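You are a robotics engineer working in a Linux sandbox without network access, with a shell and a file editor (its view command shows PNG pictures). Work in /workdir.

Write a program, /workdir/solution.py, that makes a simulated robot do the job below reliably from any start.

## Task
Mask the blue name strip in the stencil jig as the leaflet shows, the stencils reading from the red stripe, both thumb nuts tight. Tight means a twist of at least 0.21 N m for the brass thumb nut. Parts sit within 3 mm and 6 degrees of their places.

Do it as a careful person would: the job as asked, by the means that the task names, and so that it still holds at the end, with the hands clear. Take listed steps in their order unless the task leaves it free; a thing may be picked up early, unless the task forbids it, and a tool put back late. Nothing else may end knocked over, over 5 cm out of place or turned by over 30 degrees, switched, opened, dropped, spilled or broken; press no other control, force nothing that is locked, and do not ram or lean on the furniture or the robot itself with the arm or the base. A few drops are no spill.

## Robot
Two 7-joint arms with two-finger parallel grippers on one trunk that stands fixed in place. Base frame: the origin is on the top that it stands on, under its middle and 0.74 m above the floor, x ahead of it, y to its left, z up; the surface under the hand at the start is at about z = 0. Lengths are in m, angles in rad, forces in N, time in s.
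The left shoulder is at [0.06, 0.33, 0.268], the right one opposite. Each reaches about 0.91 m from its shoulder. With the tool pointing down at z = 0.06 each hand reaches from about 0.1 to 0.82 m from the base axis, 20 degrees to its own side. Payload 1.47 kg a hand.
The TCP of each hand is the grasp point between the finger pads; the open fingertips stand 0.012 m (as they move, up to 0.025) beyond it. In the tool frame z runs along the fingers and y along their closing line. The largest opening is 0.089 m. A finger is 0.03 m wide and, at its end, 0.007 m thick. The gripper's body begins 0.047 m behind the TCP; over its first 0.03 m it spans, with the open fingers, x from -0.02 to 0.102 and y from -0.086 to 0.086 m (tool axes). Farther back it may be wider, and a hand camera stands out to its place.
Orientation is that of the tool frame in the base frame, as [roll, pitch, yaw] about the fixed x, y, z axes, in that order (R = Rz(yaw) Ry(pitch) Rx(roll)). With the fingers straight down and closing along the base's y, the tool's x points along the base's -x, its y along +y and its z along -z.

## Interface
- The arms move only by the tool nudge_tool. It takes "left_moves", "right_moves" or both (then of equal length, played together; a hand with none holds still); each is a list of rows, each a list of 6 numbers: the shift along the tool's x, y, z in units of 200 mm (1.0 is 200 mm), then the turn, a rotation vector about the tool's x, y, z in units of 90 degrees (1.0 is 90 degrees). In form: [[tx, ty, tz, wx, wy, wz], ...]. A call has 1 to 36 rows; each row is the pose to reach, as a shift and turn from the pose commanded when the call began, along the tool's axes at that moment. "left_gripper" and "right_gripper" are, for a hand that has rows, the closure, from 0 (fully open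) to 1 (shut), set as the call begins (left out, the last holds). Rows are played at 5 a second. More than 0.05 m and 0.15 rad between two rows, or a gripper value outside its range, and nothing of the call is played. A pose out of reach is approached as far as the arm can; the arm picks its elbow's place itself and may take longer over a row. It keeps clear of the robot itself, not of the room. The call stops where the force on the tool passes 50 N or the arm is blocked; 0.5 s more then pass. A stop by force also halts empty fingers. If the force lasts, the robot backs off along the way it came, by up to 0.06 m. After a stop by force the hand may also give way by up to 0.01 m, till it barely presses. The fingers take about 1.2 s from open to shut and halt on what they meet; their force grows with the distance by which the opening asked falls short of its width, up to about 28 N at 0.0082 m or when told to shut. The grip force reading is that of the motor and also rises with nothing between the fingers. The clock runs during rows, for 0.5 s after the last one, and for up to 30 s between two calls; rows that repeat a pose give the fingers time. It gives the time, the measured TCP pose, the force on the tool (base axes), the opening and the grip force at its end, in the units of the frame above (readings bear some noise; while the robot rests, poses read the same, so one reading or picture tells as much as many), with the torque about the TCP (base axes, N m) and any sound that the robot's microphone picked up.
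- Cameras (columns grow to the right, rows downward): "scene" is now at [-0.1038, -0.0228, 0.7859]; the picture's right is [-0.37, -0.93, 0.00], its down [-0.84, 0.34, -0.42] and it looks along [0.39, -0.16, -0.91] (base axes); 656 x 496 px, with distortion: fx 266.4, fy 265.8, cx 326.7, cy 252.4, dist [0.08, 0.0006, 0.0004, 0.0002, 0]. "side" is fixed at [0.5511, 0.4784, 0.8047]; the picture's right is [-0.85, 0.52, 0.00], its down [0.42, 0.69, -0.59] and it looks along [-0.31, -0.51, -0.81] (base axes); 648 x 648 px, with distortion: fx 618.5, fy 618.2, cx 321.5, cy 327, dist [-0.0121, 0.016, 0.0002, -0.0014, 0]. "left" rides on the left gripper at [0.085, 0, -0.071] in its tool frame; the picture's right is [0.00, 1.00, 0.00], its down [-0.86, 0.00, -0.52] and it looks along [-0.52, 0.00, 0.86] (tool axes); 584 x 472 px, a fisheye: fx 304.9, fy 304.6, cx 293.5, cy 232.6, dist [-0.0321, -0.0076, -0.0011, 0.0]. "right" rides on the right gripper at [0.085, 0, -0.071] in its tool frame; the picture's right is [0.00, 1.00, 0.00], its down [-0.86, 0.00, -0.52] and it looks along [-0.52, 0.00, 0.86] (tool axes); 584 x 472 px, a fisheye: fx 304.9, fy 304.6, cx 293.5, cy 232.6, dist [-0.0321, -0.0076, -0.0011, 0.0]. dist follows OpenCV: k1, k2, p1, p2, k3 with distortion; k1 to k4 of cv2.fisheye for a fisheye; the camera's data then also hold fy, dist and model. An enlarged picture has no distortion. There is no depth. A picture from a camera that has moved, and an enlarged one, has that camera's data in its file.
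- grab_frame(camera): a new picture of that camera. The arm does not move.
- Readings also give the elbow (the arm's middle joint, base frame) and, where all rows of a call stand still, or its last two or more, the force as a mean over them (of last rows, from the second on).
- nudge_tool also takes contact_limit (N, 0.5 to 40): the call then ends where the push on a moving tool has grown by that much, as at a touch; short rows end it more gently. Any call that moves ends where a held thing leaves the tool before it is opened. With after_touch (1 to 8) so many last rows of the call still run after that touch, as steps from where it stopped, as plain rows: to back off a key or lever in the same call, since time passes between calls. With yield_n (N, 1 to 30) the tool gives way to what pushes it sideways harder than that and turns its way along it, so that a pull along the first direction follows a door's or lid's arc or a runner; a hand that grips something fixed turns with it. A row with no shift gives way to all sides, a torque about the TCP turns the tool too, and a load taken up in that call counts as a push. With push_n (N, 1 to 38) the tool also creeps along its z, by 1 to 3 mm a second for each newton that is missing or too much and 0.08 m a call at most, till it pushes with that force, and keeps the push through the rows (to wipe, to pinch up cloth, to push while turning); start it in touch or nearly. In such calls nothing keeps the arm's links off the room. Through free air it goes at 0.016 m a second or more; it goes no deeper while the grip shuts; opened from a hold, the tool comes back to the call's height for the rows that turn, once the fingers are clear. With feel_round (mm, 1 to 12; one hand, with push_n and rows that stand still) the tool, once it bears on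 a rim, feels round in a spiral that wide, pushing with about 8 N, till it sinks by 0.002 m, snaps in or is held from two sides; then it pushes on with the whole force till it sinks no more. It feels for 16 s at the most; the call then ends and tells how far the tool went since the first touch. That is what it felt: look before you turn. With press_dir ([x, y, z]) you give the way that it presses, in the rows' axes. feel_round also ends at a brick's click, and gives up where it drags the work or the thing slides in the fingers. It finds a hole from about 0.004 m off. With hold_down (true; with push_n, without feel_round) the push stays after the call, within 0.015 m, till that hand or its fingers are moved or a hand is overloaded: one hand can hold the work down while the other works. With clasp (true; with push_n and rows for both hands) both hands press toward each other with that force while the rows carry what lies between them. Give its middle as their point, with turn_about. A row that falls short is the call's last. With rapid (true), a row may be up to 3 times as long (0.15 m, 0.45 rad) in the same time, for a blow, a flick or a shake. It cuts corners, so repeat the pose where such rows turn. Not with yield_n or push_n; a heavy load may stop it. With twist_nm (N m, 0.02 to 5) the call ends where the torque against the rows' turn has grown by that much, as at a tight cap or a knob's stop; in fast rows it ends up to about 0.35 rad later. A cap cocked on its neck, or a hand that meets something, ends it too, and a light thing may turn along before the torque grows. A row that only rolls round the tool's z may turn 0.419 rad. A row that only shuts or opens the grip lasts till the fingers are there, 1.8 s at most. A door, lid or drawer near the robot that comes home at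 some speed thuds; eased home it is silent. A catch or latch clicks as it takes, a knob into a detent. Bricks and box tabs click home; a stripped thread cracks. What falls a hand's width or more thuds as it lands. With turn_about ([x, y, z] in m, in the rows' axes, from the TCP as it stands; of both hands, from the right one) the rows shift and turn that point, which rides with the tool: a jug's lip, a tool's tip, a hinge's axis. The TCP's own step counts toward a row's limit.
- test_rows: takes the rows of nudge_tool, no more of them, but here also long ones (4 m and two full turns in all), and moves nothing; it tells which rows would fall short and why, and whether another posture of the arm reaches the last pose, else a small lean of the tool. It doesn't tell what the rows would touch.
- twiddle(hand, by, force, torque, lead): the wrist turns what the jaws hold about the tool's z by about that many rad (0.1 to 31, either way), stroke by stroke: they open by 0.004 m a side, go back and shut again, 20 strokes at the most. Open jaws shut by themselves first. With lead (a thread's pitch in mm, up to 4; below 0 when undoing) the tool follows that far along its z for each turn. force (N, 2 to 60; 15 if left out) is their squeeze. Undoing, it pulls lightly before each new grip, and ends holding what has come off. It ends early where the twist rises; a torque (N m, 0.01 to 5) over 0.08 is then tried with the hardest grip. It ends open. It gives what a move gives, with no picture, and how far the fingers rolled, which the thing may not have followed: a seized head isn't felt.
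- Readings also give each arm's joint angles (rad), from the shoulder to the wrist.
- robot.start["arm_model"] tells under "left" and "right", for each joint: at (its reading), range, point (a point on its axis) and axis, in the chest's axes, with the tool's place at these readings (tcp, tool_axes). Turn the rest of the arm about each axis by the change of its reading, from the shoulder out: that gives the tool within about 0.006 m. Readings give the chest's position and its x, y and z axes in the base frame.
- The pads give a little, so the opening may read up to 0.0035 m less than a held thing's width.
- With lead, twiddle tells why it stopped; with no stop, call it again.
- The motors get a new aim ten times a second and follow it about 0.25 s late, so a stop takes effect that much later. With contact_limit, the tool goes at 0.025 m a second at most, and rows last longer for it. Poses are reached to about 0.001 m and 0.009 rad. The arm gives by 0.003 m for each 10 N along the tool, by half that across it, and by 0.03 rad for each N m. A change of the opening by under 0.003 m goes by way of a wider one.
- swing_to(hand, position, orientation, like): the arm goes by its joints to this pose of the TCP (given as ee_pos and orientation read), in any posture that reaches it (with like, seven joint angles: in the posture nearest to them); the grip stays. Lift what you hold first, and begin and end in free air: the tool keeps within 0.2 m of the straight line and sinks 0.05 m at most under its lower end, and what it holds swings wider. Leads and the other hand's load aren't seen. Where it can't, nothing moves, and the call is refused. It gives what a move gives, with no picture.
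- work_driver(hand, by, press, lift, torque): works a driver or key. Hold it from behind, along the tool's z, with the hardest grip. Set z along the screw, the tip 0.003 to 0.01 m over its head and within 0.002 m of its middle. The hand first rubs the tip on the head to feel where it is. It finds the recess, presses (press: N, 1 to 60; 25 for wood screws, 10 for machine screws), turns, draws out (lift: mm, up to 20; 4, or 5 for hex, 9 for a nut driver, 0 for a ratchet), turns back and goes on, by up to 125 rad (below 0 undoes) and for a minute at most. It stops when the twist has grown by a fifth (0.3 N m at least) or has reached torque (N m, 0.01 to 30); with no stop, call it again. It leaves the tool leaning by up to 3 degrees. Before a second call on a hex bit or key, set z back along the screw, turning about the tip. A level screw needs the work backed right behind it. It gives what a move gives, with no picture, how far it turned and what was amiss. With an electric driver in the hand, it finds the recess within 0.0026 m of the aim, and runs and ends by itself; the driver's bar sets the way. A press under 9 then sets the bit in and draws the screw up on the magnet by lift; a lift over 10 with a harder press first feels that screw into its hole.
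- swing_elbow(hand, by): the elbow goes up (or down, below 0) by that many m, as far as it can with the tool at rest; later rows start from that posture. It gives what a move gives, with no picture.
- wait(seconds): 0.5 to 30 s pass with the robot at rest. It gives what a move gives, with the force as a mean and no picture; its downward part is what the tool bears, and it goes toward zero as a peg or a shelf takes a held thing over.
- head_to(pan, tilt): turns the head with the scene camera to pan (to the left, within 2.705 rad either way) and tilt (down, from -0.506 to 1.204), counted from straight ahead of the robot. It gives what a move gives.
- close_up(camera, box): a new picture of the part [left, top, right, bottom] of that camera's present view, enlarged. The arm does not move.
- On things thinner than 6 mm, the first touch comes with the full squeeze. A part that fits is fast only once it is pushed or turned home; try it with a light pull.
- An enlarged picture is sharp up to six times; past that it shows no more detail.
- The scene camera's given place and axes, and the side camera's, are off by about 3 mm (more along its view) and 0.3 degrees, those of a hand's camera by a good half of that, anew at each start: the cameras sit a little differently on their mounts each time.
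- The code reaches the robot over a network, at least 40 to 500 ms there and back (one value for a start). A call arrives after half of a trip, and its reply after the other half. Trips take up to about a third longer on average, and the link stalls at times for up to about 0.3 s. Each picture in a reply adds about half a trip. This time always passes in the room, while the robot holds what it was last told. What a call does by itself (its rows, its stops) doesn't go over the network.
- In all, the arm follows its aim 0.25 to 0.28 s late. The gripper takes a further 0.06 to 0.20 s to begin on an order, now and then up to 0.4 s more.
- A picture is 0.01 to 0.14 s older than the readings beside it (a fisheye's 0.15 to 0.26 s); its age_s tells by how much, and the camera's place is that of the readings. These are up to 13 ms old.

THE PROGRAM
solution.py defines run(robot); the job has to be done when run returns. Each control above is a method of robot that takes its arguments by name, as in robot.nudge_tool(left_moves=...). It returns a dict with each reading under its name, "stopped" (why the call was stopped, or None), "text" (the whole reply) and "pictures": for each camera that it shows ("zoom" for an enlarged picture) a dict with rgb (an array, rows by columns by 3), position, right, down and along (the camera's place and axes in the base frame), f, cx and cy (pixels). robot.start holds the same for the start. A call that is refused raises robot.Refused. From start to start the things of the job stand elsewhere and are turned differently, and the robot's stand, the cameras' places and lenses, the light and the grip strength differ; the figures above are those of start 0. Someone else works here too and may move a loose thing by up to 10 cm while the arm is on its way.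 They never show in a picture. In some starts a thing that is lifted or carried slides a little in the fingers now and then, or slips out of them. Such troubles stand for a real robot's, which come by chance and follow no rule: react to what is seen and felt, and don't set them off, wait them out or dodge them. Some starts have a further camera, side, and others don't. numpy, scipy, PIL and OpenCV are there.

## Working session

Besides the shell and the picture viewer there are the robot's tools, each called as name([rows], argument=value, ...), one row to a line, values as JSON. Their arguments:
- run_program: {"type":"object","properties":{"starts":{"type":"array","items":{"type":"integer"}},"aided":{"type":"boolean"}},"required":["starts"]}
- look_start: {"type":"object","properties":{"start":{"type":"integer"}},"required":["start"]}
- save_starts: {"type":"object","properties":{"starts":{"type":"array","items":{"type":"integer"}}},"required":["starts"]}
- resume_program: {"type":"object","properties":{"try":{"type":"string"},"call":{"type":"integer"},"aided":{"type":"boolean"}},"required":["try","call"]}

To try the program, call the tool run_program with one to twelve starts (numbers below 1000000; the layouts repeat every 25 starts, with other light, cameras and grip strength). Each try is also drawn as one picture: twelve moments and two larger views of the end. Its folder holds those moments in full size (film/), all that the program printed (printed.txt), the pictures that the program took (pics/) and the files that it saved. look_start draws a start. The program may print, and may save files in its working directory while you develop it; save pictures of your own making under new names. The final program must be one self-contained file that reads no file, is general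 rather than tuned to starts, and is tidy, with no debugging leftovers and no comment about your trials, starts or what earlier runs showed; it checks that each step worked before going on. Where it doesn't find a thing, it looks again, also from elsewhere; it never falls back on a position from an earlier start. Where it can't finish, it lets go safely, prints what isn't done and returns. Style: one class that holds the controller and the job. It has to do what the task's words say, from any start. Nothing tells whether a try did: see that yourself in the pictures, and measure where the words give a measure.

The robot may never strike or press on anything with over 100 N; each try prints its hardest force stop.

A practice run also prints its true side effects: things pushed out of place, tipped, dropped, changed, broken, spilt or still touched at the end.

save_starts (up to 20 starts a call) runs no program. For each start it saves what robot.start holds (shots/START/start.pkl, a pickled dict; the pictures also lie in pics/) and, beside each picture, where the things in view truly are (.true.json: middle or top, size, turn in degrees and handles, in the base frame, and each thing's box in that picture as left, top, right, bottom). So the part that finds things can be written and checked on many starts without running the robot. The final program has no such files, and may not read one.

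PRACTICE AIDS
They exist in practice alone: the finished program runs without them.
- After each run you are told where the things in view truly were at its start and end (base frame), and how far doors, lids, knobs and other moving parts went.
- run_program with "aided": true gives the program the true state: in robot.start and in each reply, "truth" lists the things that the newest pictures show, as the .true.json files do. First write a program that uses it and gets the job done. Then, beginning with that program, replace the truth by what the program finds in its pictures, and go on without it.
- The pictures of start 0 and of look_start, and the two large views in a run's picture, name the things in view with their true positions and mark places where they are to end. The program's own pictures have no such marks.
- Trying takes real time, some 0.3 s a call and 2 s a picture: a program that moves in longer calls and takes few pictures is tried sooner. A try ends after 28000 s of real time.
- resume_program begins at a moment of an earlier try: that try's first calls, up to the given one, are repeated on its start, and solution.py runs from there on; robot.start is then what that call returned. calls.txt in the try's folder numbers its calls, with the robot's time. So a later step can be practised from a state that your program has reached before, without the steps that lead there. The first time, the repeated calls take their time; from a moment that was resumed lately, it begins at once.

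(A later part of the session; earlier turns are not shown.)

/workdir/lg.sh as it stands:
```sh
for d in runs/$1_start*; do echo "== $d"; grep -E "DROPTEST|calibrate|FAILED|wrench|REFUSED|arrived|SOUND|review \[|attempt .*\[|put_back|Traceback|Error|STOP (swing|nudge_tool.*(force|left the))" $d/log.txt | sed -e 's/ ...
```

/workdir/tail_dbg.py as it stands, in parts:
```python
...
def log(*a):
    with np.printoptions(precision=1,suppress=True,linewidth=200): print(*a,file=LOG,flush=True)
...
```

run_program(starts=[14,121,122,118,116,100,101,102,103,104,105,106], aided=true)

```text
start 14: the program ran to its end; ended at 2168 s after 906 calls; force stops 0; side effects: none; picture: runs/037_start14/film.png
truly, at the start (base frame, m): blue name strip middle [0.216, -0.086, 0.019], turned 95.0 degrees; arrow stencil middle [0.144, 0.201, 0.01], turned -127.0 degrees; one stencil middle [0.197, 0.108, 0.015], turned -78.0 degrees; zero stencil middle [0.536, 0.166, 0.019], turned -44.0 degrees; zero stencil middle [0.356, 0.214, 0.019], turned -131.0 degrees; letter stencil middle [0.403, 0.337, 0.01], turned 39.0 degrees; star stencil middle [0.436, 0.161, 0.019], turned -107.0 degrees; black clamp frame middle [0.417, -0.46, 0.019], turned 25.0 degrees; brass thumb nut middle [0.221, -0.304, 0.018], turned -13.0 degrees; brass thumb nut middle [0.484, -0.148, 0.018], turned -123.0 degrees; stencil leaflet middle [0.636, -0.11, 0.142], turned -90.0 degrees; stencil jig middle [0.372, -0.11, 0.036], turned -90.0 degrees; stencil work board middle [0.472, -0.11, 0.009], turned -90.0 degrees
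truly, at the end (base frame, m): blue name strip middle [0.363, -0.113, 0.035], turned 87.0 degrees; arrow stencil middle [0.369, -0.014, 0.035], turned -93.0 degrees; one stencil middle [0.367, -0.053, 0.036], turned -93.0 degrees; zero stencil middle [0.362, -0.133, 0.038], turned -93.0 degrees; zero stencil middle [0.365, -0.093, 0.037], turned -93.0 degrees; letter stencil middle [0.359, -0.173, 0.039], turned -93.0 degrees; star stencil middle [0.357, -0.213, 0.04], turned -93.0 degrees; black clamp frame middle [0.362, -0.113, 0.053], turned 87.0 degrees; brass thumb nut middle [0.441, -0.412, 0.018], turned 11.0 degrees; brass thumb nut middle [0.371, 0.033, 0.062], turned -158.0 degrees
Not done: the nut is not in its place.
seated 9 t 2168 calls 906

start 121: the program ran to its end; ended at 1045 s after 455 calls; force stops 0; side effects: none; picture: runs/037_start121/film.png
truly, at the start (base frame, m): blue name strip middle [0.197, -0.071, 0.016], turned -89.0 degrees; arrow stencil middle [0.486, -0.175, 0.019], turned 151.0 degrees; one stencil middle [0.333, 0.256, 0.019], turned -93.0 degrees; zero stencil middle [0.184, 0.27, 0.01], turned -46.0 degrees; zero stencil middle [0.073, 0.142, 0.01], turned -156.0 degrees; letter stencil middle [0.126, 0.015, 0.01], turned 78.0 degrees; star stencil middle [0.432, 0.175, 0.019], turned -24.0 degrees; black clamp frame middle [0.372, -0.455, 0.017], turned -46.0 degrees; brass thumb nut middle [0.162, -0.315, 0.009], turned -160.0 degrees; brass thumb nut middle [0.495, -0.056, 0.018], turned -42.0 degrees; stencil jig middle [0.372, -0.11, 0.036], turned -90.0 degrees; stencil leaflet middle [0.636, -0.11, 0.142], turned -90.0 degrees; stencil work board middle [0.472, -0.11, 0.009],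 turned -90.0 degrees
truly, at the end (base frame, m): blue name strip middle [0.372, -0.11, 0.031], turned -90.0 degrees; arrow stencil middle [0.373, -0.01, 0.033], turned -90.0 degrees; one stencil middle [0.372, -0.05, 0.033], turned -90.0 degrees; zero stencil middle [0.372, -0.13, 0.033], turned 90.0 degrees; zero stencil middle [0.372, -0.09, 0.033], turned 90.0 degrees; letter stencil middle [0.373, -0.17, 0.033], turned -90.0 degrees; star stencil middle [0.372, -0.21, 0.033], turned -90.0 degrees; black clamp frame middle [0.373, -0.11, 0.048], turned 90.0 degrees; brass thumb nut middle [0.372, -0.256, 0.062], turned 111.0 degrees; brass thumb nut middle [0.372, 0.036, 0.062], turned 23.0 degrees
seated 10 t 1045 calls 455

start 122: the program ran to its end; ended at 943 s after 322 calls; force stops 0; side effects: none; picture: runs/037_start122/film.png
truly, at the start (base frame, m): blue name strip middle [0.229, -0.024, 0.019], turned -88.0 degrees; arrow stencil middle [0.206, 0.219, 0.015], turned -88.0 degrees; one stencil middle [0.216, 0.332, 0.015], turned -59.0 degrees; zero stencil middle [0.21, 0.151, 0.015], turned 92.0 degrees; zero stencil middle [0.434, 0.329, 0.019], turned 12.0 degrees; letter stencil middle [0.348, 0.341, 0.019], turned 156.0 degrees; star stencil middle [0.383, 0.43, 0.01], turned -103.0 degrees; black clamp frame middle [0.331, -0.322, 0.02], turned 179.0 degrees; brass thumb nut middle [0.137, -0.01, 0.009], turned 113.0 degrees; brass thumb nut middle [0.477, -0.177, 0.018], turned -116.0 degrees; stencil leaflet middle [0.636, -0.01, 0.142], turned -90.0 degrees; stencil jig middle [0.372, -0.01, 0.036], turned -90.0 degrees; stencil work board middle [0.472, -0.01, 0.009], turned -90.0 degrees
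truly, at the end (base frame, m): blue name strip middle [0.372, -0.011, 0.031], turned -90.0 degrees; arrow stencil middle [0.372, 0.09, 0.033], turned -90.0 degrees; one stencil middle [0.372, 0.05, 0.033], turned -90.0 degrees; zero stencil middle [0.372, 0.01, 0.033], turned 90.0 degrees; zero stencil middle [0.371, -0.03, 0.033], turned -90.0 degrees; letter stencil middle [0.372, -0.07, 0.033], turned -90.0 degrees; star stencil middle [0.372, -0.11, 0.033], turned -90.0 degrees; black clamp frame middle [0.373, -0.01, 0.048], turned -90.0 degrees; brass thumb nut middle [0.372, -0.156, 0.062], turned 42.0 degrees; brass thumb nut middle [0.372, 0.136, 0.062], turned -158.0 degrees
seated 10 t 943 calls 322

start 118: the program ran to its end; ended at 911 s after 384 calls; force stops 0; side effects: none; picture: runs/037_start118/film.png
truly, at the start (base frame, m): blue name strip middle [0.177, 0.057, 0.016], turned -58.0 degrees; arrow stencil middle [0.477, -0.074, 0.019], turned -175.0 degrees; one stencil middle [0.216, 0.322, 0.019], turned 175.0 degrees; zero stencil middle [0.482, 0.064, 0.019], turned 152.0 degrees; zero stencil middle [0.345, 0.213, 0.019], turned -52.0 degrees; letter stencil middle [0.468, 0.375, 0.015], turned -62.0 degrees; star stencil middle [0.3, 0.32, 0.019], turned -34.0 degrees; black clamp frame middle [0.459, -0.38, 0.017], turned -164.0 degrees; brass thumb nut middle [0.132, -0.136, 0.009], turned 53.0 degrees; brass thumb nut middle [0.212, -0.192, 0.018], turned -176.0 degrees; stencil leaflet middle [0.636, -0.01, 0.142], turned -90.0 degrees; stencil work board middle [0.472, -0.01, 0.009], turned -90.0 degrees; stencil jig middle [0.372, -0.01, 0.036], turned -90.0 degrees
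truly, at the end (base frame, m): blue name strip middle [0.372, -0.009, 0.031], turned -90.0 degrees; arrow stencil middle [0.373, 0.091, 0.033], turned -90.0 degrees; one stencil middle [0.373, 0.051, 0.033], turned -90.0 degrees; zero stencil middle [0.373, -0.029, 0.033], turned 90.0 degrees; zero stencil middle [0.372, 0.011, 0.033], turned -90.0 degrees; letter stencil middle [0.373, -0.069, 0.033], turned -90.0 degrees; star stencil middle [0.373, -0.109, 0.033], turned -90.0 degrees; black clamp frame middle [0.372, -0.009, 0.048], turned -90.0 degrees; brass thumb nut middle [0.372, -0.155, 0.062], turned 24.0 degrees; brass thumb nut middle [0.371, 0.137, 0.062], turned -125.0 degrees
seated 10 t 911 calls 384

start 116: the program ran to its end; ended at 1060 s after 416 calls; force stops 0; side effects: none; picture: runs/037_start116/film.png
truly, at the start (base frame, m): blue name strip middle [0.185, 0.054, 0.016], turned -111.0 degrees; arrow stencil middle [0.325, 0.268, 0.019], turned 85.0 degrees; one stencil middle [0.404, 0.342, 0.019], turned -62.0 degrees; zero stencil middle [0.07, 0.172, 0.01], turned 144.0 degrees; zero stencil middle [0.315, 0.336, 0.019], turned -48.0 degrees; letter stencil middle [0.47, 0.125, 0.019], turned 100.0 degrees; star stencil middle [0.531, 0.343, 0.019], turned 80.0 degrees; black clamp frame middle [0.417, -0.354, 0.022], turned -174.0 degrees; brass thumb nut middle [0.092, -0.206, 0.009], turned 27.0 degrees; brass thumb nut middle [0.284, -0.199, 0.018], turned -157.0 degrees; stencil leaflet middle [0.636, -0.01, 0.142], turned -90.0 degrees; stencil work board middle [0.472, -0.01, 0.009], turned -90.0 degrees; stencil jig middle [0.372, -0.01, 0.036], turned -90.0 degrees
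truly, at the end (base frame, m): blue name strip middle [0.372, -0.009, 0.031], turned -90.0 degrees; arrow stencil middle [0.372, 0.09, 0.033], turned -90.0 degrees; one stencil middle [0.372, 0.051, 0.033], turned -90.0 degrees; zero stencil middle [0.372, -0.029, 0.033], turned 90.0 degrees; zero stencil middle [0.372, 0.011, 0.033], turned -90.0 degrees; letter stencil middle [0.372, -0.069, 0.033], turned -90.0 degrees; star stencil middle [0.372, -0.109, 0.033], turned -90.0 degrees; black clamp frame middle [0.371, -0.009, 0.048], turned -90.0 degrees; brass thumb nut middle [0.372, -0.156, 0.062], turned -96.0 degrees; brass thumb nut middle [0.372, 0.136, 0.062], turned -4.0 degrees
seated 10 t 1060 calls 416

start 100: the program ran to its end; ended at 996 s after 436 calls; force stops 0; side effects: none; picture: runs/037_start100/film.png
truly, at the start (base frame, m): blue name strip middle [0.202, -0.16, 0.019], turned -90.0 degrees; arrow stencil middle [0.319, 0.231, 0.015], turned -176.0 degrees; one stencil middle [0.434, 0.219, 0.015], turned 106.0 degrees; zero stencil middle [0.405, 0.108, 0.019], turned 36.0 degrees; zero stencil middle [0.182, 0.087, 0.019], turned -117.0 degrees; letter stencil middle [0.108, 0.22, 0.01], turned 41.0 degrees; star stencil middle [0.423, -0.128, 0.019], turned -71.0 degrees; black clamp frame middle [0.262, -0.531, 0.019], turned -168.0 degrees; brass thumb nut middle [0.319, -0.36, 0.018], turned 97.0 degrees; brass thumb nut middle [0.076, -0.158, 0.009], turned -121.0 degrees; stencil leaflet middle [0.586, -0.16, 0.142], turned -90.0 degrees; stencil work board middle [0.422, -0.16, 0.009], turned -90.0 degrees; stencil jig middle [0.322, -0.16, 0.036], turned -90.0 degrees
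truly, at the end (base frame, m): blue name strip middle [0.322, -0.159, 0.031], turned -90.0 degrees; arrow stencil middle [0.323, -0.059, 0.033], turned -90.0 degrees; one stencil middle [0.323, -0.1, 0.033], turned -90.0 degrees; zero stencil middle [0.323, -0.139, 0.033], turned -90.0 degrees; zero stencil middle [0.322, -0.179, 0.033], turned -90.0 degrees; letter stencil middle [0.322, -0.22, 0.033], turned -90.0 degrees; star stencil middle [0.323, -0.26, 0.033], turned -90.0 degrees; black clamp frame middle [0.322, -0.16, 0.048], turned -90.0 degrees; brass thumb nut middle [0.322, -0.305, 0.062], turned -5.0 degrees; brass thumb nut middle [0.322, -0.013, 0.062], turned -156.0 degrees
seated 10 t 996 calls 436

start 101: the program ran to its end; ended at 1017 s after 402 calls; force stops 0; side effects: none; picture: runs/037_start101/film.png
truly, at the start (base frame, m): blue name strip middle [0.219, -0.001, 0.019], turned -109.0 degrees; arrow stencil middle [0.315, 0.374, 0.015], turned 62.0 degrees; one stencil middle [0.2, 0.212, 0.015], turned 111.0 degrees; zero stencil middle [0.19, 0.306, 0.015], turned -77.0 degrees; zero stencil middle [0.288, 0.219, 0.019], turned 104.0 degrees; letter stencil middle [0.483, 0.256, 0.019], turned 110.0 degrees; star stencil middle [0.463, 0.345, 0.019], turned 152.0 degrees; black clamp frame middle [0.389, -0.38, 0.021], turned -174.0 degrees; brass thumb nut middle [0.425, -0.271, 0.018], turned 125.0 degrees; brass thumb nut middle [0.267, -0.192, 0.018], turned -3.0 degrees; stencil jig middle [0.372, -0.01, 0.036], turned -90.0 degrees; stencil work board middle [0.472, -0.01, 0.009], turned -90.0 degrees; stencil leaflet middle [0.636, -0.01, 0.142], turned -90.0 degrees
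truly, at the end (base frame, m): blue name strip middle [0.372, -0.01, 0.031], turned -90.0 degrees; arrow stencil middle [0.372, 0.09, 0.033], turned -90.0 degrees; one stencil middle [0.372, 0.05, 0.033], turned -90.0 degrees; zero stencil middle [0.372, -0.029, 0.033], turned -90.0 degrees; zero stencil middle [0.372, 0.011, 0.033], turned 90.0 degrees; letter stencil middle [0.373, -0.069, 0.033], turned -90.0 degrees; star stencil middle [0.373, -0.109, 0.033], turned -90.0 degrees; black clamp frame middle [0.372, -0.009, 0.048], turned -90.0 degrees; brass thumb nut middle [0.373, 0.136, 0.062], turned 119.0 degrees; brass thumb nut middle [0.373, -0.156, 0.062], turned -36.0 degrees
seated 10 t 1016 calls 402

start 102: the program ran to its end; ended at 1041 s after 390 calls; force stops 0; side effects: none; picture: runs/037_start102/film.png
truly, at the start (base frame, m): blue name strip middle [0.124, -0.079, 0.01], turned -88.0 degrees; arrow stencil middle [0.481, -0.168, 0.019], turned -67.0 degrees; one stencil middle [0.195, 0.209, 0.015], turned 12.0 degrees; zero stencil middle [0.487, 0.084, 0.019], turned 122.0 degrees; zero stencil middle [0.476, 0.275, 0.015], turned 118.0 degrees; letter stencil middle [0.104, 0.1, 0.01], turned -15.0 degrees; star stencil middle [0.37, 0.275, 0.015], turned -58.0 degrees; black clamp frame middle [0.393, -0.52, 0.015], turned 144.0 degrees; brass thumb nut middle [0.467, -0.306, 0.018], turned -111.0 degrees; brass thumb nut middle [0.153, -0.249, 0.009], turned -176.0 degrees; stencil jig middle [0.372, -0.11, 0.036], turned -90.0 degrees; stencil work board middle [0.472, -0.11, 0.009], turned -90.0 degrees; stencil leaflet middle [0.636, -0.11, 0.142], turned -90.0 degrees
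truly, at the end (base frame, m): blue name strip middle [0.372, -0.109, 0.031], turned -90.0 degrees; arrow stencil middle [0.372, -0.01, 0.033], turned -90.0 degrees; one stencil middle [0.373, -0.049, 0.033], turned -90.0 degrees; zero stencil middle [0.373, -0.089, 0.033], turned -90.0 degrees; zero stencil middle [0.372, -0.129, 0.033], turned 90.0 degrees; letter stencil middle [0.372, -0.169, 0.033], turned -90.0 degrees; star stencil middle [0.372, -0.209, 0.033], turned -90.0 degrees; black clamp frame middle [0.371, -0.11, 0.048], turned -90.0 degrees; brass thumb nut middle [0.372, 0.036, 0.062], turned -65.0 degrees; brass thumb nut middle [0.372, -0.256, 0.062], turned 83.0 degrees
seated 10 t 1041 calls 390

start 103: the program ran to its end; ended at 1024 s after 392 calls; force stops 0; side effects: none; picture: runs/037_start103/film.png
truly, at the start (base frame, m): blue name strip middle [0.252, -0.01, 0.019], turned -90.0 degrees; arrow stencil middle [0.478, 0.327, 0.019], turned 48.0 degrees; one stencil middle [0.528, 0.248, 0.019], turned -39.0 degrees; zero stencil middle [0.092, 0.161, 0.01], turned 7.0 degrees; zero stencil middle [0.127, 0.011, 0.01], turned 78.0 degrees; letter stencil middle [0.34, 0.35, 0.015], turned 160.0 degrees; star stencil middle [0.247, 0.251, 0.019], turned -5.0 degrees; black clamp frame middle [0.401, -0.412, 0.013], turned -77.0 degrees; brass thumb nut middle [0.166, -0.138, 0.009], turned -154.0 degrees; brass thumb nut middle [0.17, -0.238, 0.009], turned 158.0 degrees; stencil jig middle [0.372, -0.01, 0.036], turned -90.0 degrees; stencil work board middle [0.472, -0.01, 0.009], turned -90.0 degrees; stencil leaflet middle [0.636, -0.01, 0.142], turned -90.0 degrees
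truly, at the end (base frame, m): blue name strip middle [0.371, -0.01, 0.031], turned -90.0 degrees; arrow stencil middle [0.372, 0.09, 0.033], turned -90.0 degrees; one stencil middle [0.372, 0.05, 0.033], turned -90.0 degrees; zero stencil middle [0.372, 0.01, 0.033], turned 90.0 degrees; zero stencil middle [0.372, -0.03, 0.033], turned 90.0 degrees; letter stencil middle [0.372, -0.07, 0.033], turned -90.0 degrees; star stencil middle [0.372, -0.109, 0.033], turned -90.0 degrees; black clamp frame middle [0.371, -0.009, 0.048], turned 90.0 degrees; brass thumb nut middle [0.372, 0.136, 0.062], turned -95.0 degrees; brass thumb nut middle [0.371, -0.156, 0.062], turned 83.0 degrees
seated 10 t 1023 calls 392

start 104: the program ran to its end; ended at 1056 s after 445 calls; force stops 0; side effects: none; picture: runs/037_start104/film.png
truly, at the start (base frame, m): blue name strip middle [0.111, -0.627, 0.016], turned 178.0 degrees; arrow stencil middle [0.025, -0.449, 0.01], turned -39.0 degrees; one stencil middle [0.178, -0.218, 0.019], turned -179.0 degrees; zero stencil middle [0.206, -0.522, 0.019], turned -176.0 degrees; zero stencil middle [0.215, -0.377, 0.019], turned -80.0 degrees; letter stencil middle [0.11, -0.476, 0.01], turned 137.0 degrees; star stencil middle [0.362, -0.266, 0.019], turned 21.0 degrees; black clamp frame middle [0.341, -0.901, 0.022], turned -179.0 degrees; brass thumb nut middle [0.417, -0.565, 0.018], turned -156.0 degrees; brass thumb nut middle [0.191, -0.795, 0.018], turned 175.0 degrees
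truly, at the end (base frame, m): blue name strip middle [0.321, -0.56, 0.031], turned 90.0 degrees; arrow stencil middle [0.322, -0.46, 0.033], turned -90.0 degrees; one stencil middle [0.322, -0.5, 0.033], turned -90.0 degrees; zero stencil middle [0.322, -0.54, 0.033], turned 90.0 degrees; zero stencil middle [0.321, -0.579, 0.033], turned -90.0 degrees; letter stencil middle [0.321, -0.619, 0.033], turned -90.0 degrees; star stencil middle [0.321, -0.659, 0.033], turned -90.0 degrees; black clamp frame middle [0.322, -0.559, 0.048], turned 90.0 degrees; brass thumb nut middle [0.322, -0.414, 0.062], turned 179.0 degrees; brass thumb nut middle [0.322, -0.706, 0.062], turned 144.0 degrees
seated 10 t 1056 calls 445

start 105: the program ran to its end; ended at 1018 s after 382 calls; force stops 0; side effects: none; picture: runs/037_start105/film.png
truly, at the start (base frame, m): blue name strip middle [0.193, -0.182, 0.017], turned 106.0 degrees; arrow stencil middle [0.507, 0.249, 0.019], turned -60.0 degrees; one stencil middle [0.209, 0.068, 0.015], turned -79.0 degrees; zero stencil middle [0.306, 0.222, 0.019], turned -122.0 degrees; zero stencil middle [0.49, 0.009, 0.019], turned 155.0 degrees; letter stencil middle [0.402, 0.172, 0.019], turned 61.0 degrees; star stencil middle [0.183, 0.23, 0.015], turned 109.0 degrees; black clamp frame middle [0.392, -0.425, 0.022], turned 0.0 degrees; brass thumb nut middle [0.475, -0.302, 0.018], turned -158.0 degrees; brass thumb nut middle [0.446, -0.515, 0.009], turned 42.0 degrees; stencil jig middle [0.372, -0.11, 0.036], turned -90.0 degrees; stencil work board middle [0.472, -0.11, 0.009], turned -90.0 degrees; stencil leaflet middle [0.636, -0.11, 0.142], turned -90.0 degrees
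truly, at the end (base frame, m): blue name strip middle [0.371, -0.109, 0.031], turned -90.0 degrees; arrow stencil middle [0.371, -0.01, 0.033], turned -90.0 degrees; one stencil middle [0.371, -0.05, 0.033], turned -90.0 degrees; zero stencil middle [0.371, -0.09, 0.033], turned -90.0 degrees; zero stencil middle [0.371, -0.129, 0.033], turned 90.0 degrees; letter stencil middle [0.371, -0.169, 0.033], turned -90.0 degrees; star stencil middle [0.371, -0.209, 0.033], turned -90.0 degrees; black clamp frame middle [0.371, -0.109, 0.048], turned 90.0 degrees; brass thumb nut middle [0.372, 0.036, 0.062], turned 173.0 degrees; brass thumb nut middle [0.371, -0.256, 0.062], turned 23.0 degrees
seated 10 t 1018 calls 382

start 106: the program ran to its end; ended at 963 s after 406 calls; force stops 0; side effects: none; picture: runs/037_start106/film.png
truly, at the start (base frame, m): blue name strip middle [0.156, 0.009, 0.018], turned 125.0 degrees; arrow stencil middle [0.084, 0.184, 0.01], turned 94.0 degrees; one stencil middle [0.372, 0.247, 0.019], turned 17.0 degrees; zero stencil middle [0.414, 0.361, 0.01], turned -113.0 degrees; zero stencil middle [0.211, 0.272, 0.019], turned -128.0 degrees; letter stencil middle [0.447, 0.19, 0.019], turned 107.0 degrees; star stencil middle [0.286, 0.349, 0.01], turned -100.0 degrees; black clamp frame middle [0.296, -0.453, 0.013], turned 85.0 degrees; brass thumb nut middle [0.405, -0.397, 0.018], turned -35.0 degrees; brass thumb nut middle [0.141, -0.148, 0.015], turned -85.0 degrees; stencil leaflet middle [0.586, -0.06, 0.142], turned -90.0 degrees; stencil jig middle [0.322, -0.06, 0.036], turned -90.0 degrees; stencil work board middle [0.422, -0.06, 0.009], turned -90.0 degrees
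truly, at the end (base frame, m): blue name strip middle [0.321, -0.06, 0.031], turned -90.0 degrees; arrow stencil middle [0.322, 0.041, 0.033], turned -90.0 degrees; one stencil middle [0.322, 0.001, 0.033], turned -90.0 degrees; zero stencil middle [0.321, -0.039, 0.033], turned 90.0 degrees; zero stencil middle [0.321, -0.08, 0.033], turned -90.0 degrees; letter stencil middle [0.321, -0.119, 0.033], turned -90.0 degrees; star stencil middle [0.321, -0.159, 0.033], turned -90.0 degrees; black clamp frame middle [0.321, -0.06, 0.048], turned -90.0 degrees; brass thumb nut middle [0.322, 0.087, 0.062], turned 25.0 degrees; brass thumb nut middle [0.322, -0.205, 0.062], turned 25.0 degrees
seated 10 t 963 calls 406
```

```bash
cd /workdir; grep -n "" runs/037_start14/log.txt | sed -n '/plan frame/,$p' | cut -d: -f2- | grep -v POSTURE | cut -c1-150 | head -120
```

```text
#338 t582 plan frame right direct 1.02 [ 416.6 -461.7   14.1]
#345 t604 seen frame 0.82 0.55 err [ 0.4 -0.2 -0.3] black tilt 2/2
#345 t604 plan frame right direct 0.19 [ 417.4 -460.2   18.7]
#349 t611 shows frame 0.71 [-0.2 -0.6 -0.2  1.7]
#352 t618 lifted [0.7, 0.6, -1.8] 27.4
#357 t626 held 0.80 n18 [0.6 0.7 0.1] [-3.6 -3.   3.7] err [ 0.9  0.8 -0.5] black tilt 0/1 w 0.0798
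#360 t634 lowered 0.3 [ 0.1 -0.1 -1.5] [ 9. -1.  2.]
#364 t639 shows frame 0.73 [ 0.3  0.7 -0.   0.8]
#364 t639 attempt frame ok
#364 t639 plan nut right direct 0.16 [ 483.3 -148.5   17.5]
#367 t643 seen nut 0.90 0.94 err [ 0.7 -0.2 -0.3] brass tilt 1/0
#367 t643 plan nut right direct 0.13 [ 484.7 -148.2   17.7]
#371 t650 shows nut 0.66 [ 0.4 -0.   0.7 -5.3]
#374 t658 lifted [-0.4, 0.0, -0.5] 27.8
#378 t662 held 0.79 n18 [ 0.2  0.8 -0.1] [  5.7 -48.8   1.1] err [ 0.7 -0.5 -0.1] brass tilt 3/1 w 0.0286
#381 t669 lowered 0.5 [-0.4  0.7 -2.9] [-1.  3. -1.]
#382 t675 felt 0.4 [-0.0002, -0.0009, -0.0001] [ 0.1 -1.2  0.3]
#383 t740 twiddle 4.9 [-0.9  0.   0.3] [-4.  1. -2.]
#384 t802 twiddle 1.5 [ 0.7  0.4 -0.1] [0. 1. 1.]
  #385 STOP twiddle the twist at the wrist rose to the torque asked for
#385 t836 twiddle 1.0 [0.  0.5 0. ] [-2. -3. -2.]
#405 t861 wrench [0, 0.35, 0.29, 0.15, 0.1, 0.1, 0.38, 0.26, 0.2, 0.1, 0.16, 0.36, 0.18, 0.15, 0.08, 0.24, 0.35, 0.24]
#409 t866 shows nut 0.67 [  0.4  -0.9   0.1 158.2]
#409 t866 attempt nut ok
#409 t866 plan nut left DETOUR 1.28 [ 220.2 -304.7   17.6]
#419 t893 seen nut 0.85 0.89 err [ 0.2 -0.3 -0.1] brass tilt 3/0
#419 t893 plan nut left DETOUR 0.76 [ 221.2 -304.3   17.9]
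#423 t904 shows nut 0.68 [ 0.   0.3  0.1 -7.3]
#426 t912 lifted [-0.4, 0.5, -1.5] 28.1
#429 t916 held 0.69 n18 [-1.6 -0.1 -0.1] [  -6.6 -113.     5.2] err [-1.   0.3 -0.3] brass tilt 6/3 w 0.03
#432 t924 settled [-0.2  0.9  0.1]
#432 t924 lowered 0.2 [ 0.  -1.  -0.4] [0. 0. 0.]
#436 t929 attempt nut ok
#436 t929 plan nut right direct 1.14 [ 372.8 -361.3   18. ]
#443 t947 seen nut 0.79 0.95 err [ 0.8 -1.7 -0.3] brass tilt 1/0
#443 t947 plan nut right direct 0.68 [ 373.8 -362.7   17.7]
#447 t954 shows nut 0.75 [  0.1   0.1  -0.  -10.6]
#450 t962 lifted [-1.5, 0.0, 0.5] 27.8
#454 t966 held 0.79 n18 [-0.   0.7 -0. ] [ 27.3 -11.6   7.3] err [-0.2 -0.9 -0.7] brass tilt 2/1 w 0.0287
#457 t974 lowered 0.8 [-0.6 -0.1  1. ] [ 8. -2.  1.]
#458 t991 felt -0.2 [0.0013, -0.0005, -0.0011] [-2.5 10.6  5.2]
#459 t992 arrived short [-1. -4. -4.  4.  0. -6.] []
#459 t992 find_stud FAILED
#462 t996 held 0.78 n18 [3.2 0.3 0.1] [-16.8  43.7  -2.2] err [ 2.7 -1.5  2.4] brass tilt 3/3 w 0.0287
#465 t1003 lowered 3.1 [ 0.8  0.2 -0.7] [ 2. -4. -1.]
#469 t1008 put_back 
#469 t1008 attempt nut ok
#469 t1008 plan nut right direct 0.88 [ 372.  -362.9   17.9]
#472 t1011 seen nut 0.81 0.95 err [ 0.3 -2.  -0.4] brass tilt 1/0
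#472 t1011 plan nut right direct 0.76 [ 371.3 -363.    17.6]
#476 t1018 shows nut 0.74 [ 0.7 -0.   0.2  4.8]
#479 t1025 lifted [0.3, -0.5, 0.1] 28.2
#483 t1030 held 0.78 n18 [ 0.2  0.9 -0.1] [12.  -4.1 -3.1] err [ 0.5  0.1 -0. ] brass tilt 0/0 w 0.0289
#486 t1037 settled [ 0.  -1.  -0.7]
#486 t1037 lowered 2.6 [ 0.9 -0.5 -0.5] [ 0. -1. -3.]
#487 t1055 felt -0.4 [0.0013, 0.0008, -0.0009] [-9.9  7.2  9.8]
#488 t1056 arrived short [ 2. -3. -2.  4. -1. -4.] []
#488 t1056 find_stud FAILED
#491 t1060 held 0.74 n18 [3.8 0.1 0.1] [-13.1 -18.8   5.1] err [ 2.6 -1.4  3.3] brass tilt 2/2 w 0.0289
#494 t1067 settled [-1.   0.1 -0.2]
#494 t1067 lowered 3.4 [0.  0.5 0. ] [1. 4. 0.]
#498 t1072 put_back 
#498 t1072 attempt nut ok
#498 t1072 plan nut right direct 0.91 [ 368.3 -363.4   17.9]
#501 t1076 seen nut 0.77 0.96 err [-0.9 -1.5 -0.5] brass tilt 0/0
#501 t1076 plan nut right direct 0.77 [ 367.1 -363.5   17.5]
#505 t1083 shows nut 0.75 [ 0.2 -0.7 -0.  -0.6]
#508 t1090 lifted [0.0, -1.0, -1.1] 28.0
#512 t1095 held 0.78 n18 [-0.3  0.8 -0.1] [ 12.  -34.7  -1. ] err [-0.6 -1.3 -0.4] brass tilt 2/1 w 0.029
#515 t1101 lowered 10.7 [-0.5 -0.4  0.2] [3. 0. 0.]
#516 t1110 felt 7.7 [-0.0029, -0.0009, -0.0028] [1.5 0.1 0.8]
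#518 t1111 held 0.78 n18 [ 0.2  0.1 -0.1] [-28.2   5.1   5.1] err [-0.4 -1.3 -0.6] brass tilt 2/3 w 0.0292
#521 t1119 settled [-1.   0.1  0.3]
#521 t1119 lowered 10.8 [ 1.4 -0.2 -0.5] [-5.  4.  2.]
#522 t1132 felt 7.9 [-0.0048, -0.0048, -0.0027] [0.8 0.5 0.4]
#524 t1133 held 0.79 n18 [ 0.4  0.2 -0.1] [-20.5  12.7  -0. ] err [-1.  -2.1  0.7] brass tilt 1/2 w 0.0292
#527 t1140 settled [-0.3 -1.1  0. ]
#527 t1140 lowered 11.0 [0.5 0.5 0.8] [ 0.  1. -2.]
#528 t1148 felt 8.1 [-0.0016, -0.0027, -0.0026] [ 1.4 -0.1  1.1]
#530 t1149 held 0.86 n1 [ 1.3 -0.  -0. ] [-3.9 12.  -4.8] err [-0.2 -2.6  0.7] brass tilt 1/1 w 0.0292
#533 t1155 lowered 11.9 [-0.6  0.1 -0.3] [0. 4. 3.]
#534 t1163 felt 9.3 [-0.0035, -0.0035, -0.0026] [ 1.8 -2.   1. ]
#536 t1164 held 0.90 n1 [0.6 0.  0. ] [-19.4  30.8  -0.1] err [ 0.8 -2.3  1.1] brass tilt 2/2 w 0.0292
#539 t1170 settled [-0.7  0.4  0.2]
#539 t1170 lowered 12.4 [1.1 0.1 0. ] [-1. -1.  2.]
#540 t1180 felt 9.9 [-0.0019, -0.0042, -0.0026] [-0.2 -0.6  2.3]
#542 t1181 held 0.86 n1 [0.7 0.1 0.1] [-27.2  25.7  -4.8] err [ 1.4 -3.3  1.6] brass tilt 2/2 w 0.0292
#545 t1187 lowered 12.7 [-0.6 -0.5  0. ] [0. 2. 0.]
#546 t1201 felt 10.1 [-0.0024, -0.0054, -0.0027] [-0.4 -0.3  0.3]
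#548 t1203 held 0.81 n1 [0.8 0.1 0.1] [-33.9  38.8  -9.4] err [ 1.7 -2.9  2.4] brass tilt 3/3 w 0.0296
#548 t1203 find_stud FAILED
#551 t1206 held 0.79 n18 [0.2 0.  0. ] [-2.9 10.9  2.3] err [ 2.4 -3.4  1.6] brass tilt 1/1 w 0.0296
#554 t1214 lowered 2.6 [-0.1 -0.4 -0.5] [ 2.  1. -1.]
#558 t1218 put_back 
#558 t1218 attempt nut ok
#558 t1218 plan nut right direct 0.84 [ 364.9 -362.    17.5]
#561 t1222 seen nut 0.77 0.94 err [-0.1 -1.6 -0.5] brass tilt 0/0
#561 t1222 plan nut right direct 0.81 [ 364.9 -361.6   17.5]
#565 t1229 shows nut 0.74 [ 0.1 -0.4 -0.2 -3.1]
#568 t1236 lifted [-0.4, 1.1, -0.2] 28.1
#572 t1241 held 0.74 n18 [-0.3  0.8 -0.1] [19.7 -8.1  3.8] err [ 0.4 -1.1  0.1] brass tilt 1/0 w 0.0288
#575 t1248 lowered 11.0 [-0.6 -1.2  0.4] [ 3. -2. -1.]
#576 t1258 felt 8.1 [-0.0051, -0.0006, -0.0027] [ 0.6 -0.6  0.5]
#578 t1260 held 0.79 n18 [ 0.4  0.1 -0.1] [-10.  -61.6   0.9] err [ 0.8 -0.5  0.2] brass tilt 4/4 w 0.0288
#581 t1266 lowered 11.1 [ 0.3 -0.3  0.1] [ 2. -2.  0.]
#582 t1276 felt 8.7 [-0.0041, -0.0023, -0.0026] [-0.1 -0.7  0.5]
#584 t1277 held 0.78 n18 [ 0.4 -0.  -0.1] [ -3.  -50.6   4. ] err [ 1.  -0.7  0.2] brass tilt 3/3 w 0.0288
#584 t1277 find_stud FAILED
#587 t1282 held 0.78 n18 [ 0.5 -0.  -0. ] [-11.4  11.4  -8.4] err [ 0.6 -1.8  0.5] brass tilt 1/2 w 0.0288
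#590 t1289 lowered 1.0 [-0.9 -0.1 -0.8] [ 0. -4.  3.]
#594 t1294 put_back 
#594 t1294 attempt nut ok
#594 t1294 plan nut right direct 0.87 [ 364.5 -362.1   17.5]
#597 t1298 seen nut 0.75 0.94 err [-1.  -1.6 -0.4] brass tilt 0/0
#597 t1298 plan nut right direct 0.85 [ 364.  -361.6   17.6]
#601 t1304 shows nut 0.74 [ 0.2  0.2 -0.2  8.5]
#604 t1312 lifted [-0.8, -0.2, -0.7] 27.8
#608 t1317 held 0.75 n18 [-0.3  0.9 -0.1] [ -1.5 -21.7   0.4] err [ 1.  -1.1 -0.5] brass tilt 1/0 w 0.0286
#611 t1323 lowered 10.8 [ 0.4 -0.7 -0.3] [-2.  3.  0.]
#612 t1337 felt 8.4 [-0.0052, -0.0034, -0.0026] [-0.4 -0.1  0.7]
```

View /workdir/runs/037_start14/film.png

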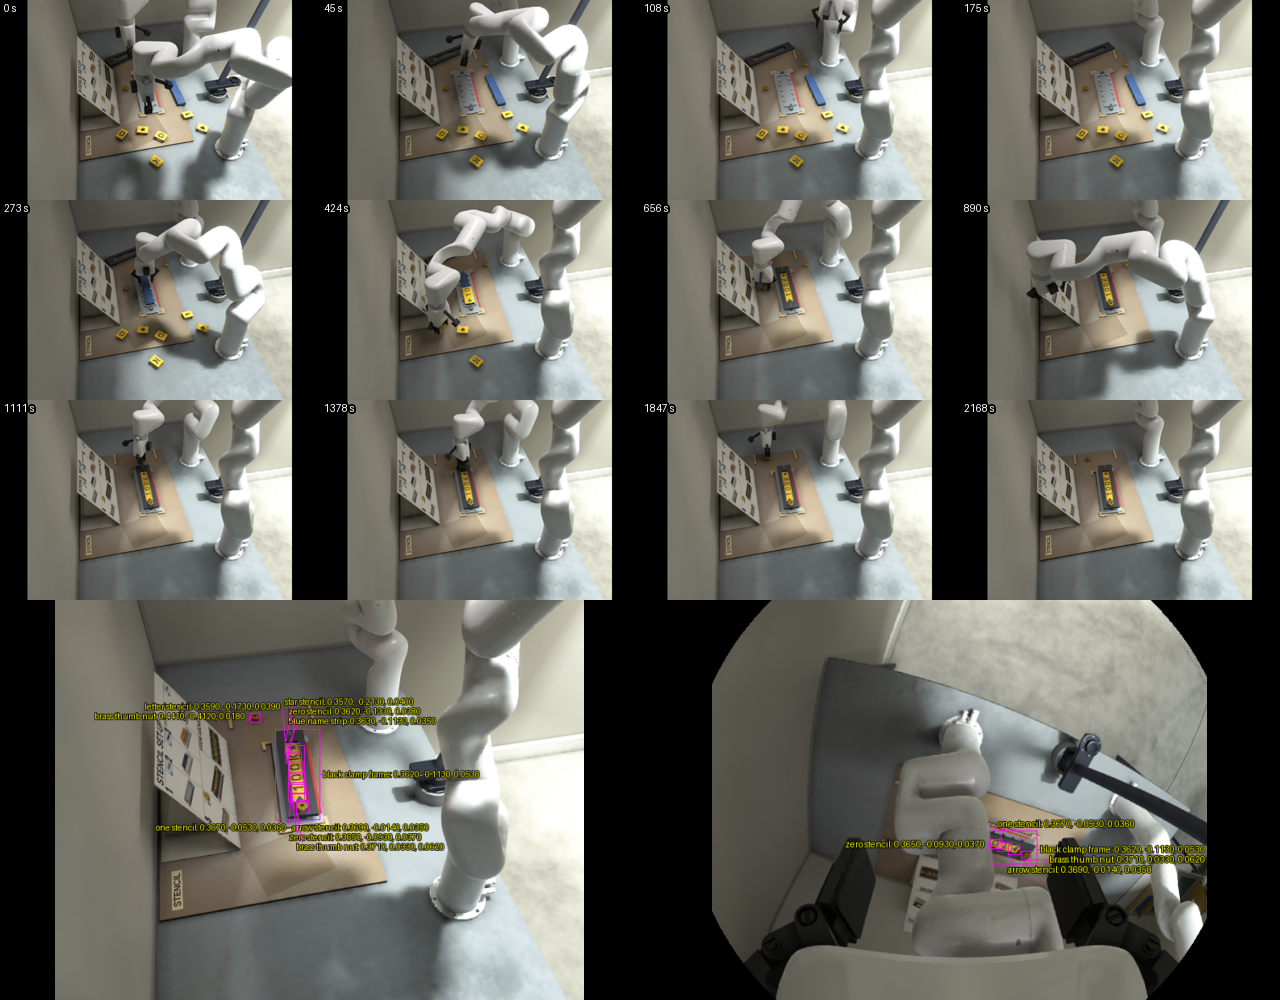

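```bash
cd /workdir; python - <<'EOF'
import glob,re
S=[];N=[]
for f in sorted(glob.glob('runs/037_start*/log.txt')):
    L=[l for l in open(f).read().split('\n') if 'settled' not in l]
    if 'start14/' in f: L=L[:[i for i,l in enumerate(L) if l.startswith('#488')][0]]
    kind=None
    for i,l in enumerate(L):
        if ' plan ' in l: kind=l.split()[3]
        if ' felt ' in l:
            j=i-1
            while ' lowered ' not in L[j]: j-=1
            t=int(l.split()[1][1:])-int(L[j].split()[1][1:])
            (N if kind=='nut' else S).append((f[14:-8],kind,L[j].split()[3],l.split()[3],t,l.split(']')[-2].split('[')[-1]))
print(' | '.join(f'{s[1]} {s[2]}>{s[3]}' for s in S))
for n in N: print(*n)
EOF
cat runs/037_start*/log.txt | grep settled | awk '{$1="";$2="";print}' | tr -d '[]' | awk '{d=sqrt($2^2+$3^2+$4^2); if(d>1.5)print}' | head -20; sh lg.sh 037 | grep -v -E "calibrate|wrench" | awk '/start14$/{s=1;print;next} /^==/{s=0} !s' | cut -c1-140
```

```text
zero 2.7>2.5 | letter 3.3>3.2 | one 2.8>2.6 | one 2.3>0.5 | star 2.4>-0.5 | zero 2.6>0.1 | letter 2.9>2.7 | strip 4.7>4.4 | one 3.2>2.9 | zero 2.0>-0.2 | strip 3.9>3.9 | one 3.4>3.3 | one 3.6>3.4 | zero 3.1>2.9 | zero 3.0>2.9 | zero 3.1>3.0 | letter 1.7>1.0 | star 3.2>2.9 | one 3.3>3.0 | zero 2.6>2.6 | zero 2.6>2.5 | zero 2.2>2.2 | zero 2.4>2.2 | zero 2.2>0.2 | arrow 2.2>-0.4 | strip 1.3>1.2 | strip 1.5>1.1 | arrow 1.1>1.0 | zero 3.3>3.2 | zero 2.6>0.2 | zero 4.0>3.2 | star 3.0>2.9 | one 2.4>2.3 | strip 4.3>3.6 | strip 1.5>0.8 | arrow 1.2>1.1 | one 1.0>0.9 | strip 1.1>1.1 | arrow 1.0>0.9 | letter 2.6>4.0
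100 nut 3.0 0.2 10  2.  -1.1 -0.3
100 nut 2.2 -0.0 5 0.1 0.1 0.7
101 nut 0.3 -0.2 17 1.5 1.8 3.5
101 nut 3.3 0.3 7 0.5 0.2 0.8
101 nut 0.6 0.1 13 -0.5  0.9 -0.2
102 nut 3.1 0.6 8  1.  -1.   0.4
102 nut 0.7 0.1 17 4.2 4.9 4.7
102 nut 10.6 8.0 9  1.  -1.1  1.6
102 nut 2.6 0.3 5 -0.8  1.1  0.4
103 nut 2.6 0.6 7 0.  0.1 1.2
103 nut 2.6 0.0 8  0.3 -1.   0.7
104 nut 3.1 0.7 5 -2.  -5.2  1.3
104 nut 0.5 -1.5 17 -0.6  1.8  6.5
104 nut -0.0 -0.2 7  0.9 -0.1  0.5
105 nut 3.2 0.1 8  0.4 -0.6  0.4
105 nut 3.0 0.2 7  0.  -0.1  0.4
106 nut 0.4 0.6 5 -0.3  0.7  0.4
106 nut 2.7 0.2 8 -0.6 -0.9 -0.2
116 nut 0.3 0.0 18 10.7 -3.1  1. 
116 nut 2.9 0.4 8  0.7 -0.5  1.7
116 nut 2.0 0.3 8 -0.5 -0.2  0.9
118 nut 3.3 1.0 9  0.7 -0.5  0.6
118 nut 2.8 0.2 8  1.  -1.1 -0.2
121 nut 0.0 -0.5 18  1.7 -4.6  6.8
121 nut 2.3 -0.9 18 5.2 0.7 3.1
121 nut 6.7 3.8 11 1.  0.8 0.2
121 nut 3.0 0.4 10  1.1 -1.   0.2
122 nut 2.8 0.1 9 -0.2  0.7  0.8
122 nut 2.1 0.3 6 0.3 0.  0.5
14 nut 0.5 0.4 6  0.1 -1.2  0.3
14 nut 0.8 -0.2 17 -2.5 10.6  5.2
14 nut 2.6 -0.4 18 -9.9  7.2  9.8
  settled -0.8 -1.3 -1.1
  settled 0.1 0.6 1.7
== runs/037_start100
#188 t314 grasp FAILED
#188 t314 attempt letter [[0.109, 0.218, 0.011]]
#199 t339 travel FAILED
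  #211 STOP swing_to : the held thing left the tool
#212 t370 travel FAILED
#212 t370 bring FAILED
#212 t370 attempt letter [[0.33, 0.139, 0.0]]
  detours 5 low shows: 0.05 letter;0.64 nut;0.64 nut;0.65 nut; low held: 0.73;0.75; retries: 9
== runs/037_start101
#290 t520 arrived short [ 1.  0. -5. -3.  5.  1.] []
#290 t520 find_stud FAILED
#300 t536 put_back 
  detours 2 low shows: 0.67 frame;0.67 nut;0.68 nut;0.73 frame; low held: 0.61;0.67; retries: 4
== runs/037_start102
#340 t788 arrived short [-3. -5. -4.  4.  0. -3.] []
#340 t788 find_stud FAILED
#350 t803 put_back 
  detours 2 low shows: 0.65 frame;0.69 frame;0.72 nut;0.72 nut; low held: 0.72;0.73; retries: 6
== runs/037_start103
#127 t232 arrived short [ 1. -1.  4.  4.  4.  2.] []
#129 t235 arrived short [ 0.  1. -5. -2. -7.  0.] []
  detours 4 low shows: 0.62 nut;0.70 nut;0.71 frame;0.73 nut; low held: 0.80;0.81; retries: 5
== runs/037_start104
#127 t230 arrived short [-1.  0.  6.  5. -5. -3.] ['head pan, tilt: [-0.75, 1.122]']
#387 t812 arrived short [-2.  1. -4.  1.  9. -3.] ['head pan, tilt: [-0.75, 1.122]']
#387 t812 find_stud FAILED
#388 t813 arrived short [ 4.  1. -0.  0.  2.  2.] ['head pan, tilt: [-0.75, 1.122]']
#397 t827 put_back 
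  detours 4 low shows: 0.51 strip;0.72 nut;0.73 nut;0.73 nut; low held: 0.65;0.74; retries: 17
== runs/037_start105
  detours 0 low shows: 0.67 frame;0.69 nut;0.70 nut;0.72 nut; low held: 0.76;0.76; retries: 10
== runs/037_start106
  REFUSED swing_to it found no way there; nothing moved
#145 t234 travel FAILED
  REFUSED swing_to it found no way there; nothing moved
#147 t236 travel FAILED
#279 t447 grasp FAILED
#279 t447 attempt nut [[0.405, -0.397, 0.018]]
  detours 4 low shows: 0.64 strip;0.66 nut;0.67 nut;0.69 frame; low held: 0.74;0.76; retries: 2
== runs/037_start116
#289 t532 arrived short [ 6. -4. -5.  9. 16. -2.] []
#289 t532 find_stud FAILED
#300 t550 put_back 
  detours 2 low shows: 0.60 nut;0.63 nut;0.69 frame;0.70 frame; low held: 0.69;0.74; retries: 5
== runs/037_start118
#54 t87 grasp FAILED
#54 t87 attempt strip [[0.177, 0.058, 0.018]]
  detours 0 low shows: 0.21 strip;0.62 nut;0.67 nut;0.68 frame; low held: 0.71;0.75; retries: 13
== runs/037_start121
#305 t477 arrived short [ 0.  4. -5. -1.  2. 10.] []
#305 t477 find_stud FAILED
#315 t490 put_back 
#334 t534 arrived short [ 2. -2. -5.  9.  7.  0.] []
#334 t534 find_stud FAILED
#344 t549 put_back 
#404 t815 arrived short [  1.   1. -16.  -1.   2.   7.] []
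#449 t1037 arrived short [ 0. -4. -2.  3. -7.  0.] []
  detours 4 low shows: 0.64 nut;0.69 nut;0.70 nut;0.70 nut; low held: 0.65;0.71; retries: 7
== runs/037_start122
  detours 0 low shows: 0.68 nut;0.70 frame;0.71 nut;0.75 nut; low held: 0.74;0.78; retries: 4
== runs/037_start14
```

```bash
cd /workdir; grep -B5 -A5 "#127 t232" runs/037_start103/log.txt | cut -c1-140; sed -n 121,131p runs/037_start103/calls.txt | tr '\n' ';'; echo; grep -B4 -A3 "#127 t230" runs/037_start104/log.txt | cut -c1-140; grep -B6 -A6 "#404 t815" runs/037_start121/log.txt | cut -c1-170; grep -B3 -A3 "#449 t1037" runs/037_start121/log.txt | cut -c1-170;  grep -B6 -A3 "#54 t87 grasp" runs/037_start118/log.txt | cut -c1-140; grep -B6 -A5 "#279 t447 grasp" runs/037_start106/log.txt | cut -c1-140
```

```text
#119 t216 held 0.86 n1 [-0.9  0.1  1.2] [-3.6 -5.9 -1.9] err [-0.7 -1.2 -0.5] one tilt 1/1 w 0.0532
#122 t223 settled [-0.5  0.6  0.8]
#122 t223 lowered 3.2 [ 0.5 -2.5  2.2] [-9.  0.  2.]
#123 t225 felt 2.9 None [ 0.3 -2.3  3.2]
#125 t226 held 0.85 n1 [0.1 0.  0. ] [-0.3 -0.5 -1.3] err [-0.1 -0.5 -0.9] one tilt 0/1 w 0.0532
#127 t232 arrived short [ 1. -1.  4.  4.  4.  2.] []
#127 t232 lowered -0.5 [-1.8  2.1  6.3] [-8.  4. -1.]
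#129 t235 arrived short [ 0.  1. -5. -2. -7.  0.] []
#131 t237 shows one 0.87 [1.3 0.4 0.4 0.2]
#131 t237 attempt one ok
#131 t237 plan zero right direct 0.84 [ 92.3 161.4  11.3]
#140 t258 seen zero 0.94 0.84 err [-0.   0.1  0.1] zero tilt 0/0
121 221.9 s nudge_tool;122 223.4 s wait;123 224.6 s nudge_tool;124 225.8 s nudge_tool;125 226.4 s close_up;126 227.7 s nudge_tool;127 231.6 s nudge_tool;128 233.6 s nudge_tool;129 235.3 s nudge_tool;130 236.7 s nudge_tool;131 237.4 s close_up;
#115 t202 plan one left DETOUR 0.93 [ 176.1 -217.9   20.5]
#119 t213 shows one 0.86 [ 0.2 -0.2 -0.2 -0.7]
#122 t220 lifted [-0.9, -0.2, -0.1] 22.8
#125 t224 held 0.90 n1 [-0.7  0.4  4.3] [-3.9 76.4 -7.1] err [-0.4 -1.8  1.7] one tilt 4/5 w 0.0532
#127 t230 arrived short [-1.  0.  6.  5. -5. -3.] ['head pan, tilt: [-0.75, 1.122]']
#127 t230 lowered 1.5 [ 0.2 -0.3  3. ] [ 4.  5. -5.]
#131 t234 attempt one ok
#131 t234 plan one right direct 1.04 [ 433.4 -357.8   20.2]
#137 t248 seen one 0.96 0.93 err [-0.8  0.5  0.4] one tilt 1/0
#384 t775 plan nut left DETOUR 2.6 [ 161.3 -315.     8.6]
#390 t791 shows nut 0.84 [ 1.1 -1.4  0.5  8. ]
#393 t797 lifted [0.2, -0.4, 0.1] 27.8
#398 t804 held 0.80 n18 [-0. -0. -0.] [ 2.8 -8.9 -7. ] err [ 0.2  0.  -0.2] brass tilt 1/0 w 0.0301
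#401 t811 settled [0.3 0.1 0.1]
#401 t811 lowered -0.7 [ 0.9 -0.8  0.2] [ 2. -1.  1.]
#404 t815 arrived short [  1.   1. -16.  -1.   2.   7.] []
#405 t815 attempt nut ok
#405 t815 plan nut left direct 0.21 [ 252.5 -209.3   17.6]
#409 t823 seen nut 0.71 0.95 err [-0.6  0.2 -0.4] brass tilt 1/0
#409 t823 plan nut left direct 0.02 [ 252.4 -208.8   17.6]
#413 t829 shows nut 0.70 [-0.3 -0.   0.   0.2]
#416 t836 lifted [0.1, 0.0, -1.0] 27.5
  #427 STOP twiddle the twist at the wrist rose to the torque asked for
#427 t1014 twiddle -0.1 [-0.3 -0.7  0.1] [-1.  0.  2.]
#446 t1033 wrench [0, 0.36, 0.38, 0.28, 0.15, 0.04, 0.26, 0.37, 0.27, 0.17, 0.14, 0.2, 0.38, 0.27, 0.14, 0.07, 0.41]
#449 t1037 arrived short [ 0. -4. -2.  3. -7.  0.] []
#450 t1037 shows nut 0.64 [ 0.6  0.4  0.5 96.5]
#450 t1037 attempt nut ok
#45 t71 scan right known 10 doubtful []
#45 t71 survey strip:0.91/0.76 zero:0.86/0.89 one:0.87/0.78 letter:0.86/0.90 arrow:0.91/0.91 zero:0.95/0.89 star:0.87/0.84 nut:0.86/0.92 nut
#45 t71 plan strip right direct 0.36 [178.2  58.6  17.3]
#48 t78 seen strip 0.87 0.82 err [0.5 1.  2.4] blue tilt 4/5
#48 t78 plan strip right direct 0.2 [177.5  58.   18.4]
#52 t85 shows strip 0.21 [ 0.4 -0.   0.  -6.7]
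#54 t87 grasp FAILED
#54 t87 attempt strip [[0.177, 0.058, 0.018]]
#59 t92 scan right known 10 doubtful []
#59 t92 survey zero:0.86/0.89 one:0.87/0.78 letter:0.86/0.90 arrow:0.91/0.91 zero:0.95/0.89 star:0.87/0.84 nut:0.86/0.92 nut:0.84/0.93 frame
#268 t430 shows frame 0.69 [ 0.2 -1.   0.  -0.9]
#268 t430 attempt frame ok
#268 t430 plan nut right direct 0.19 [ 404.5 -396.2   18.2]
#271 t433 seen nut 0.73 0.92 err [ 0.5  0.1 -0.4] brass tilt 0/0
#271 t433 plan nut right direct 0.03 [ 405.5 -396.9   17.6]
#275 t439 shows nut 0.74 [-0.4 -0.  -0.7  0.1]
#279 t447 grasp FAILED
#279 t447 attempt nut [[0.405, -0.397, 0.018]]
#284 t451 scan right known 9 doubtful [[0.41, -0.32, 0.02]]
#288 t459 scan right known 9 doubtful []
#298 t466 scan right known 10 doubtful []
#298 t466 survey nut:0.82/0.85 nut:0.76/0.89
```

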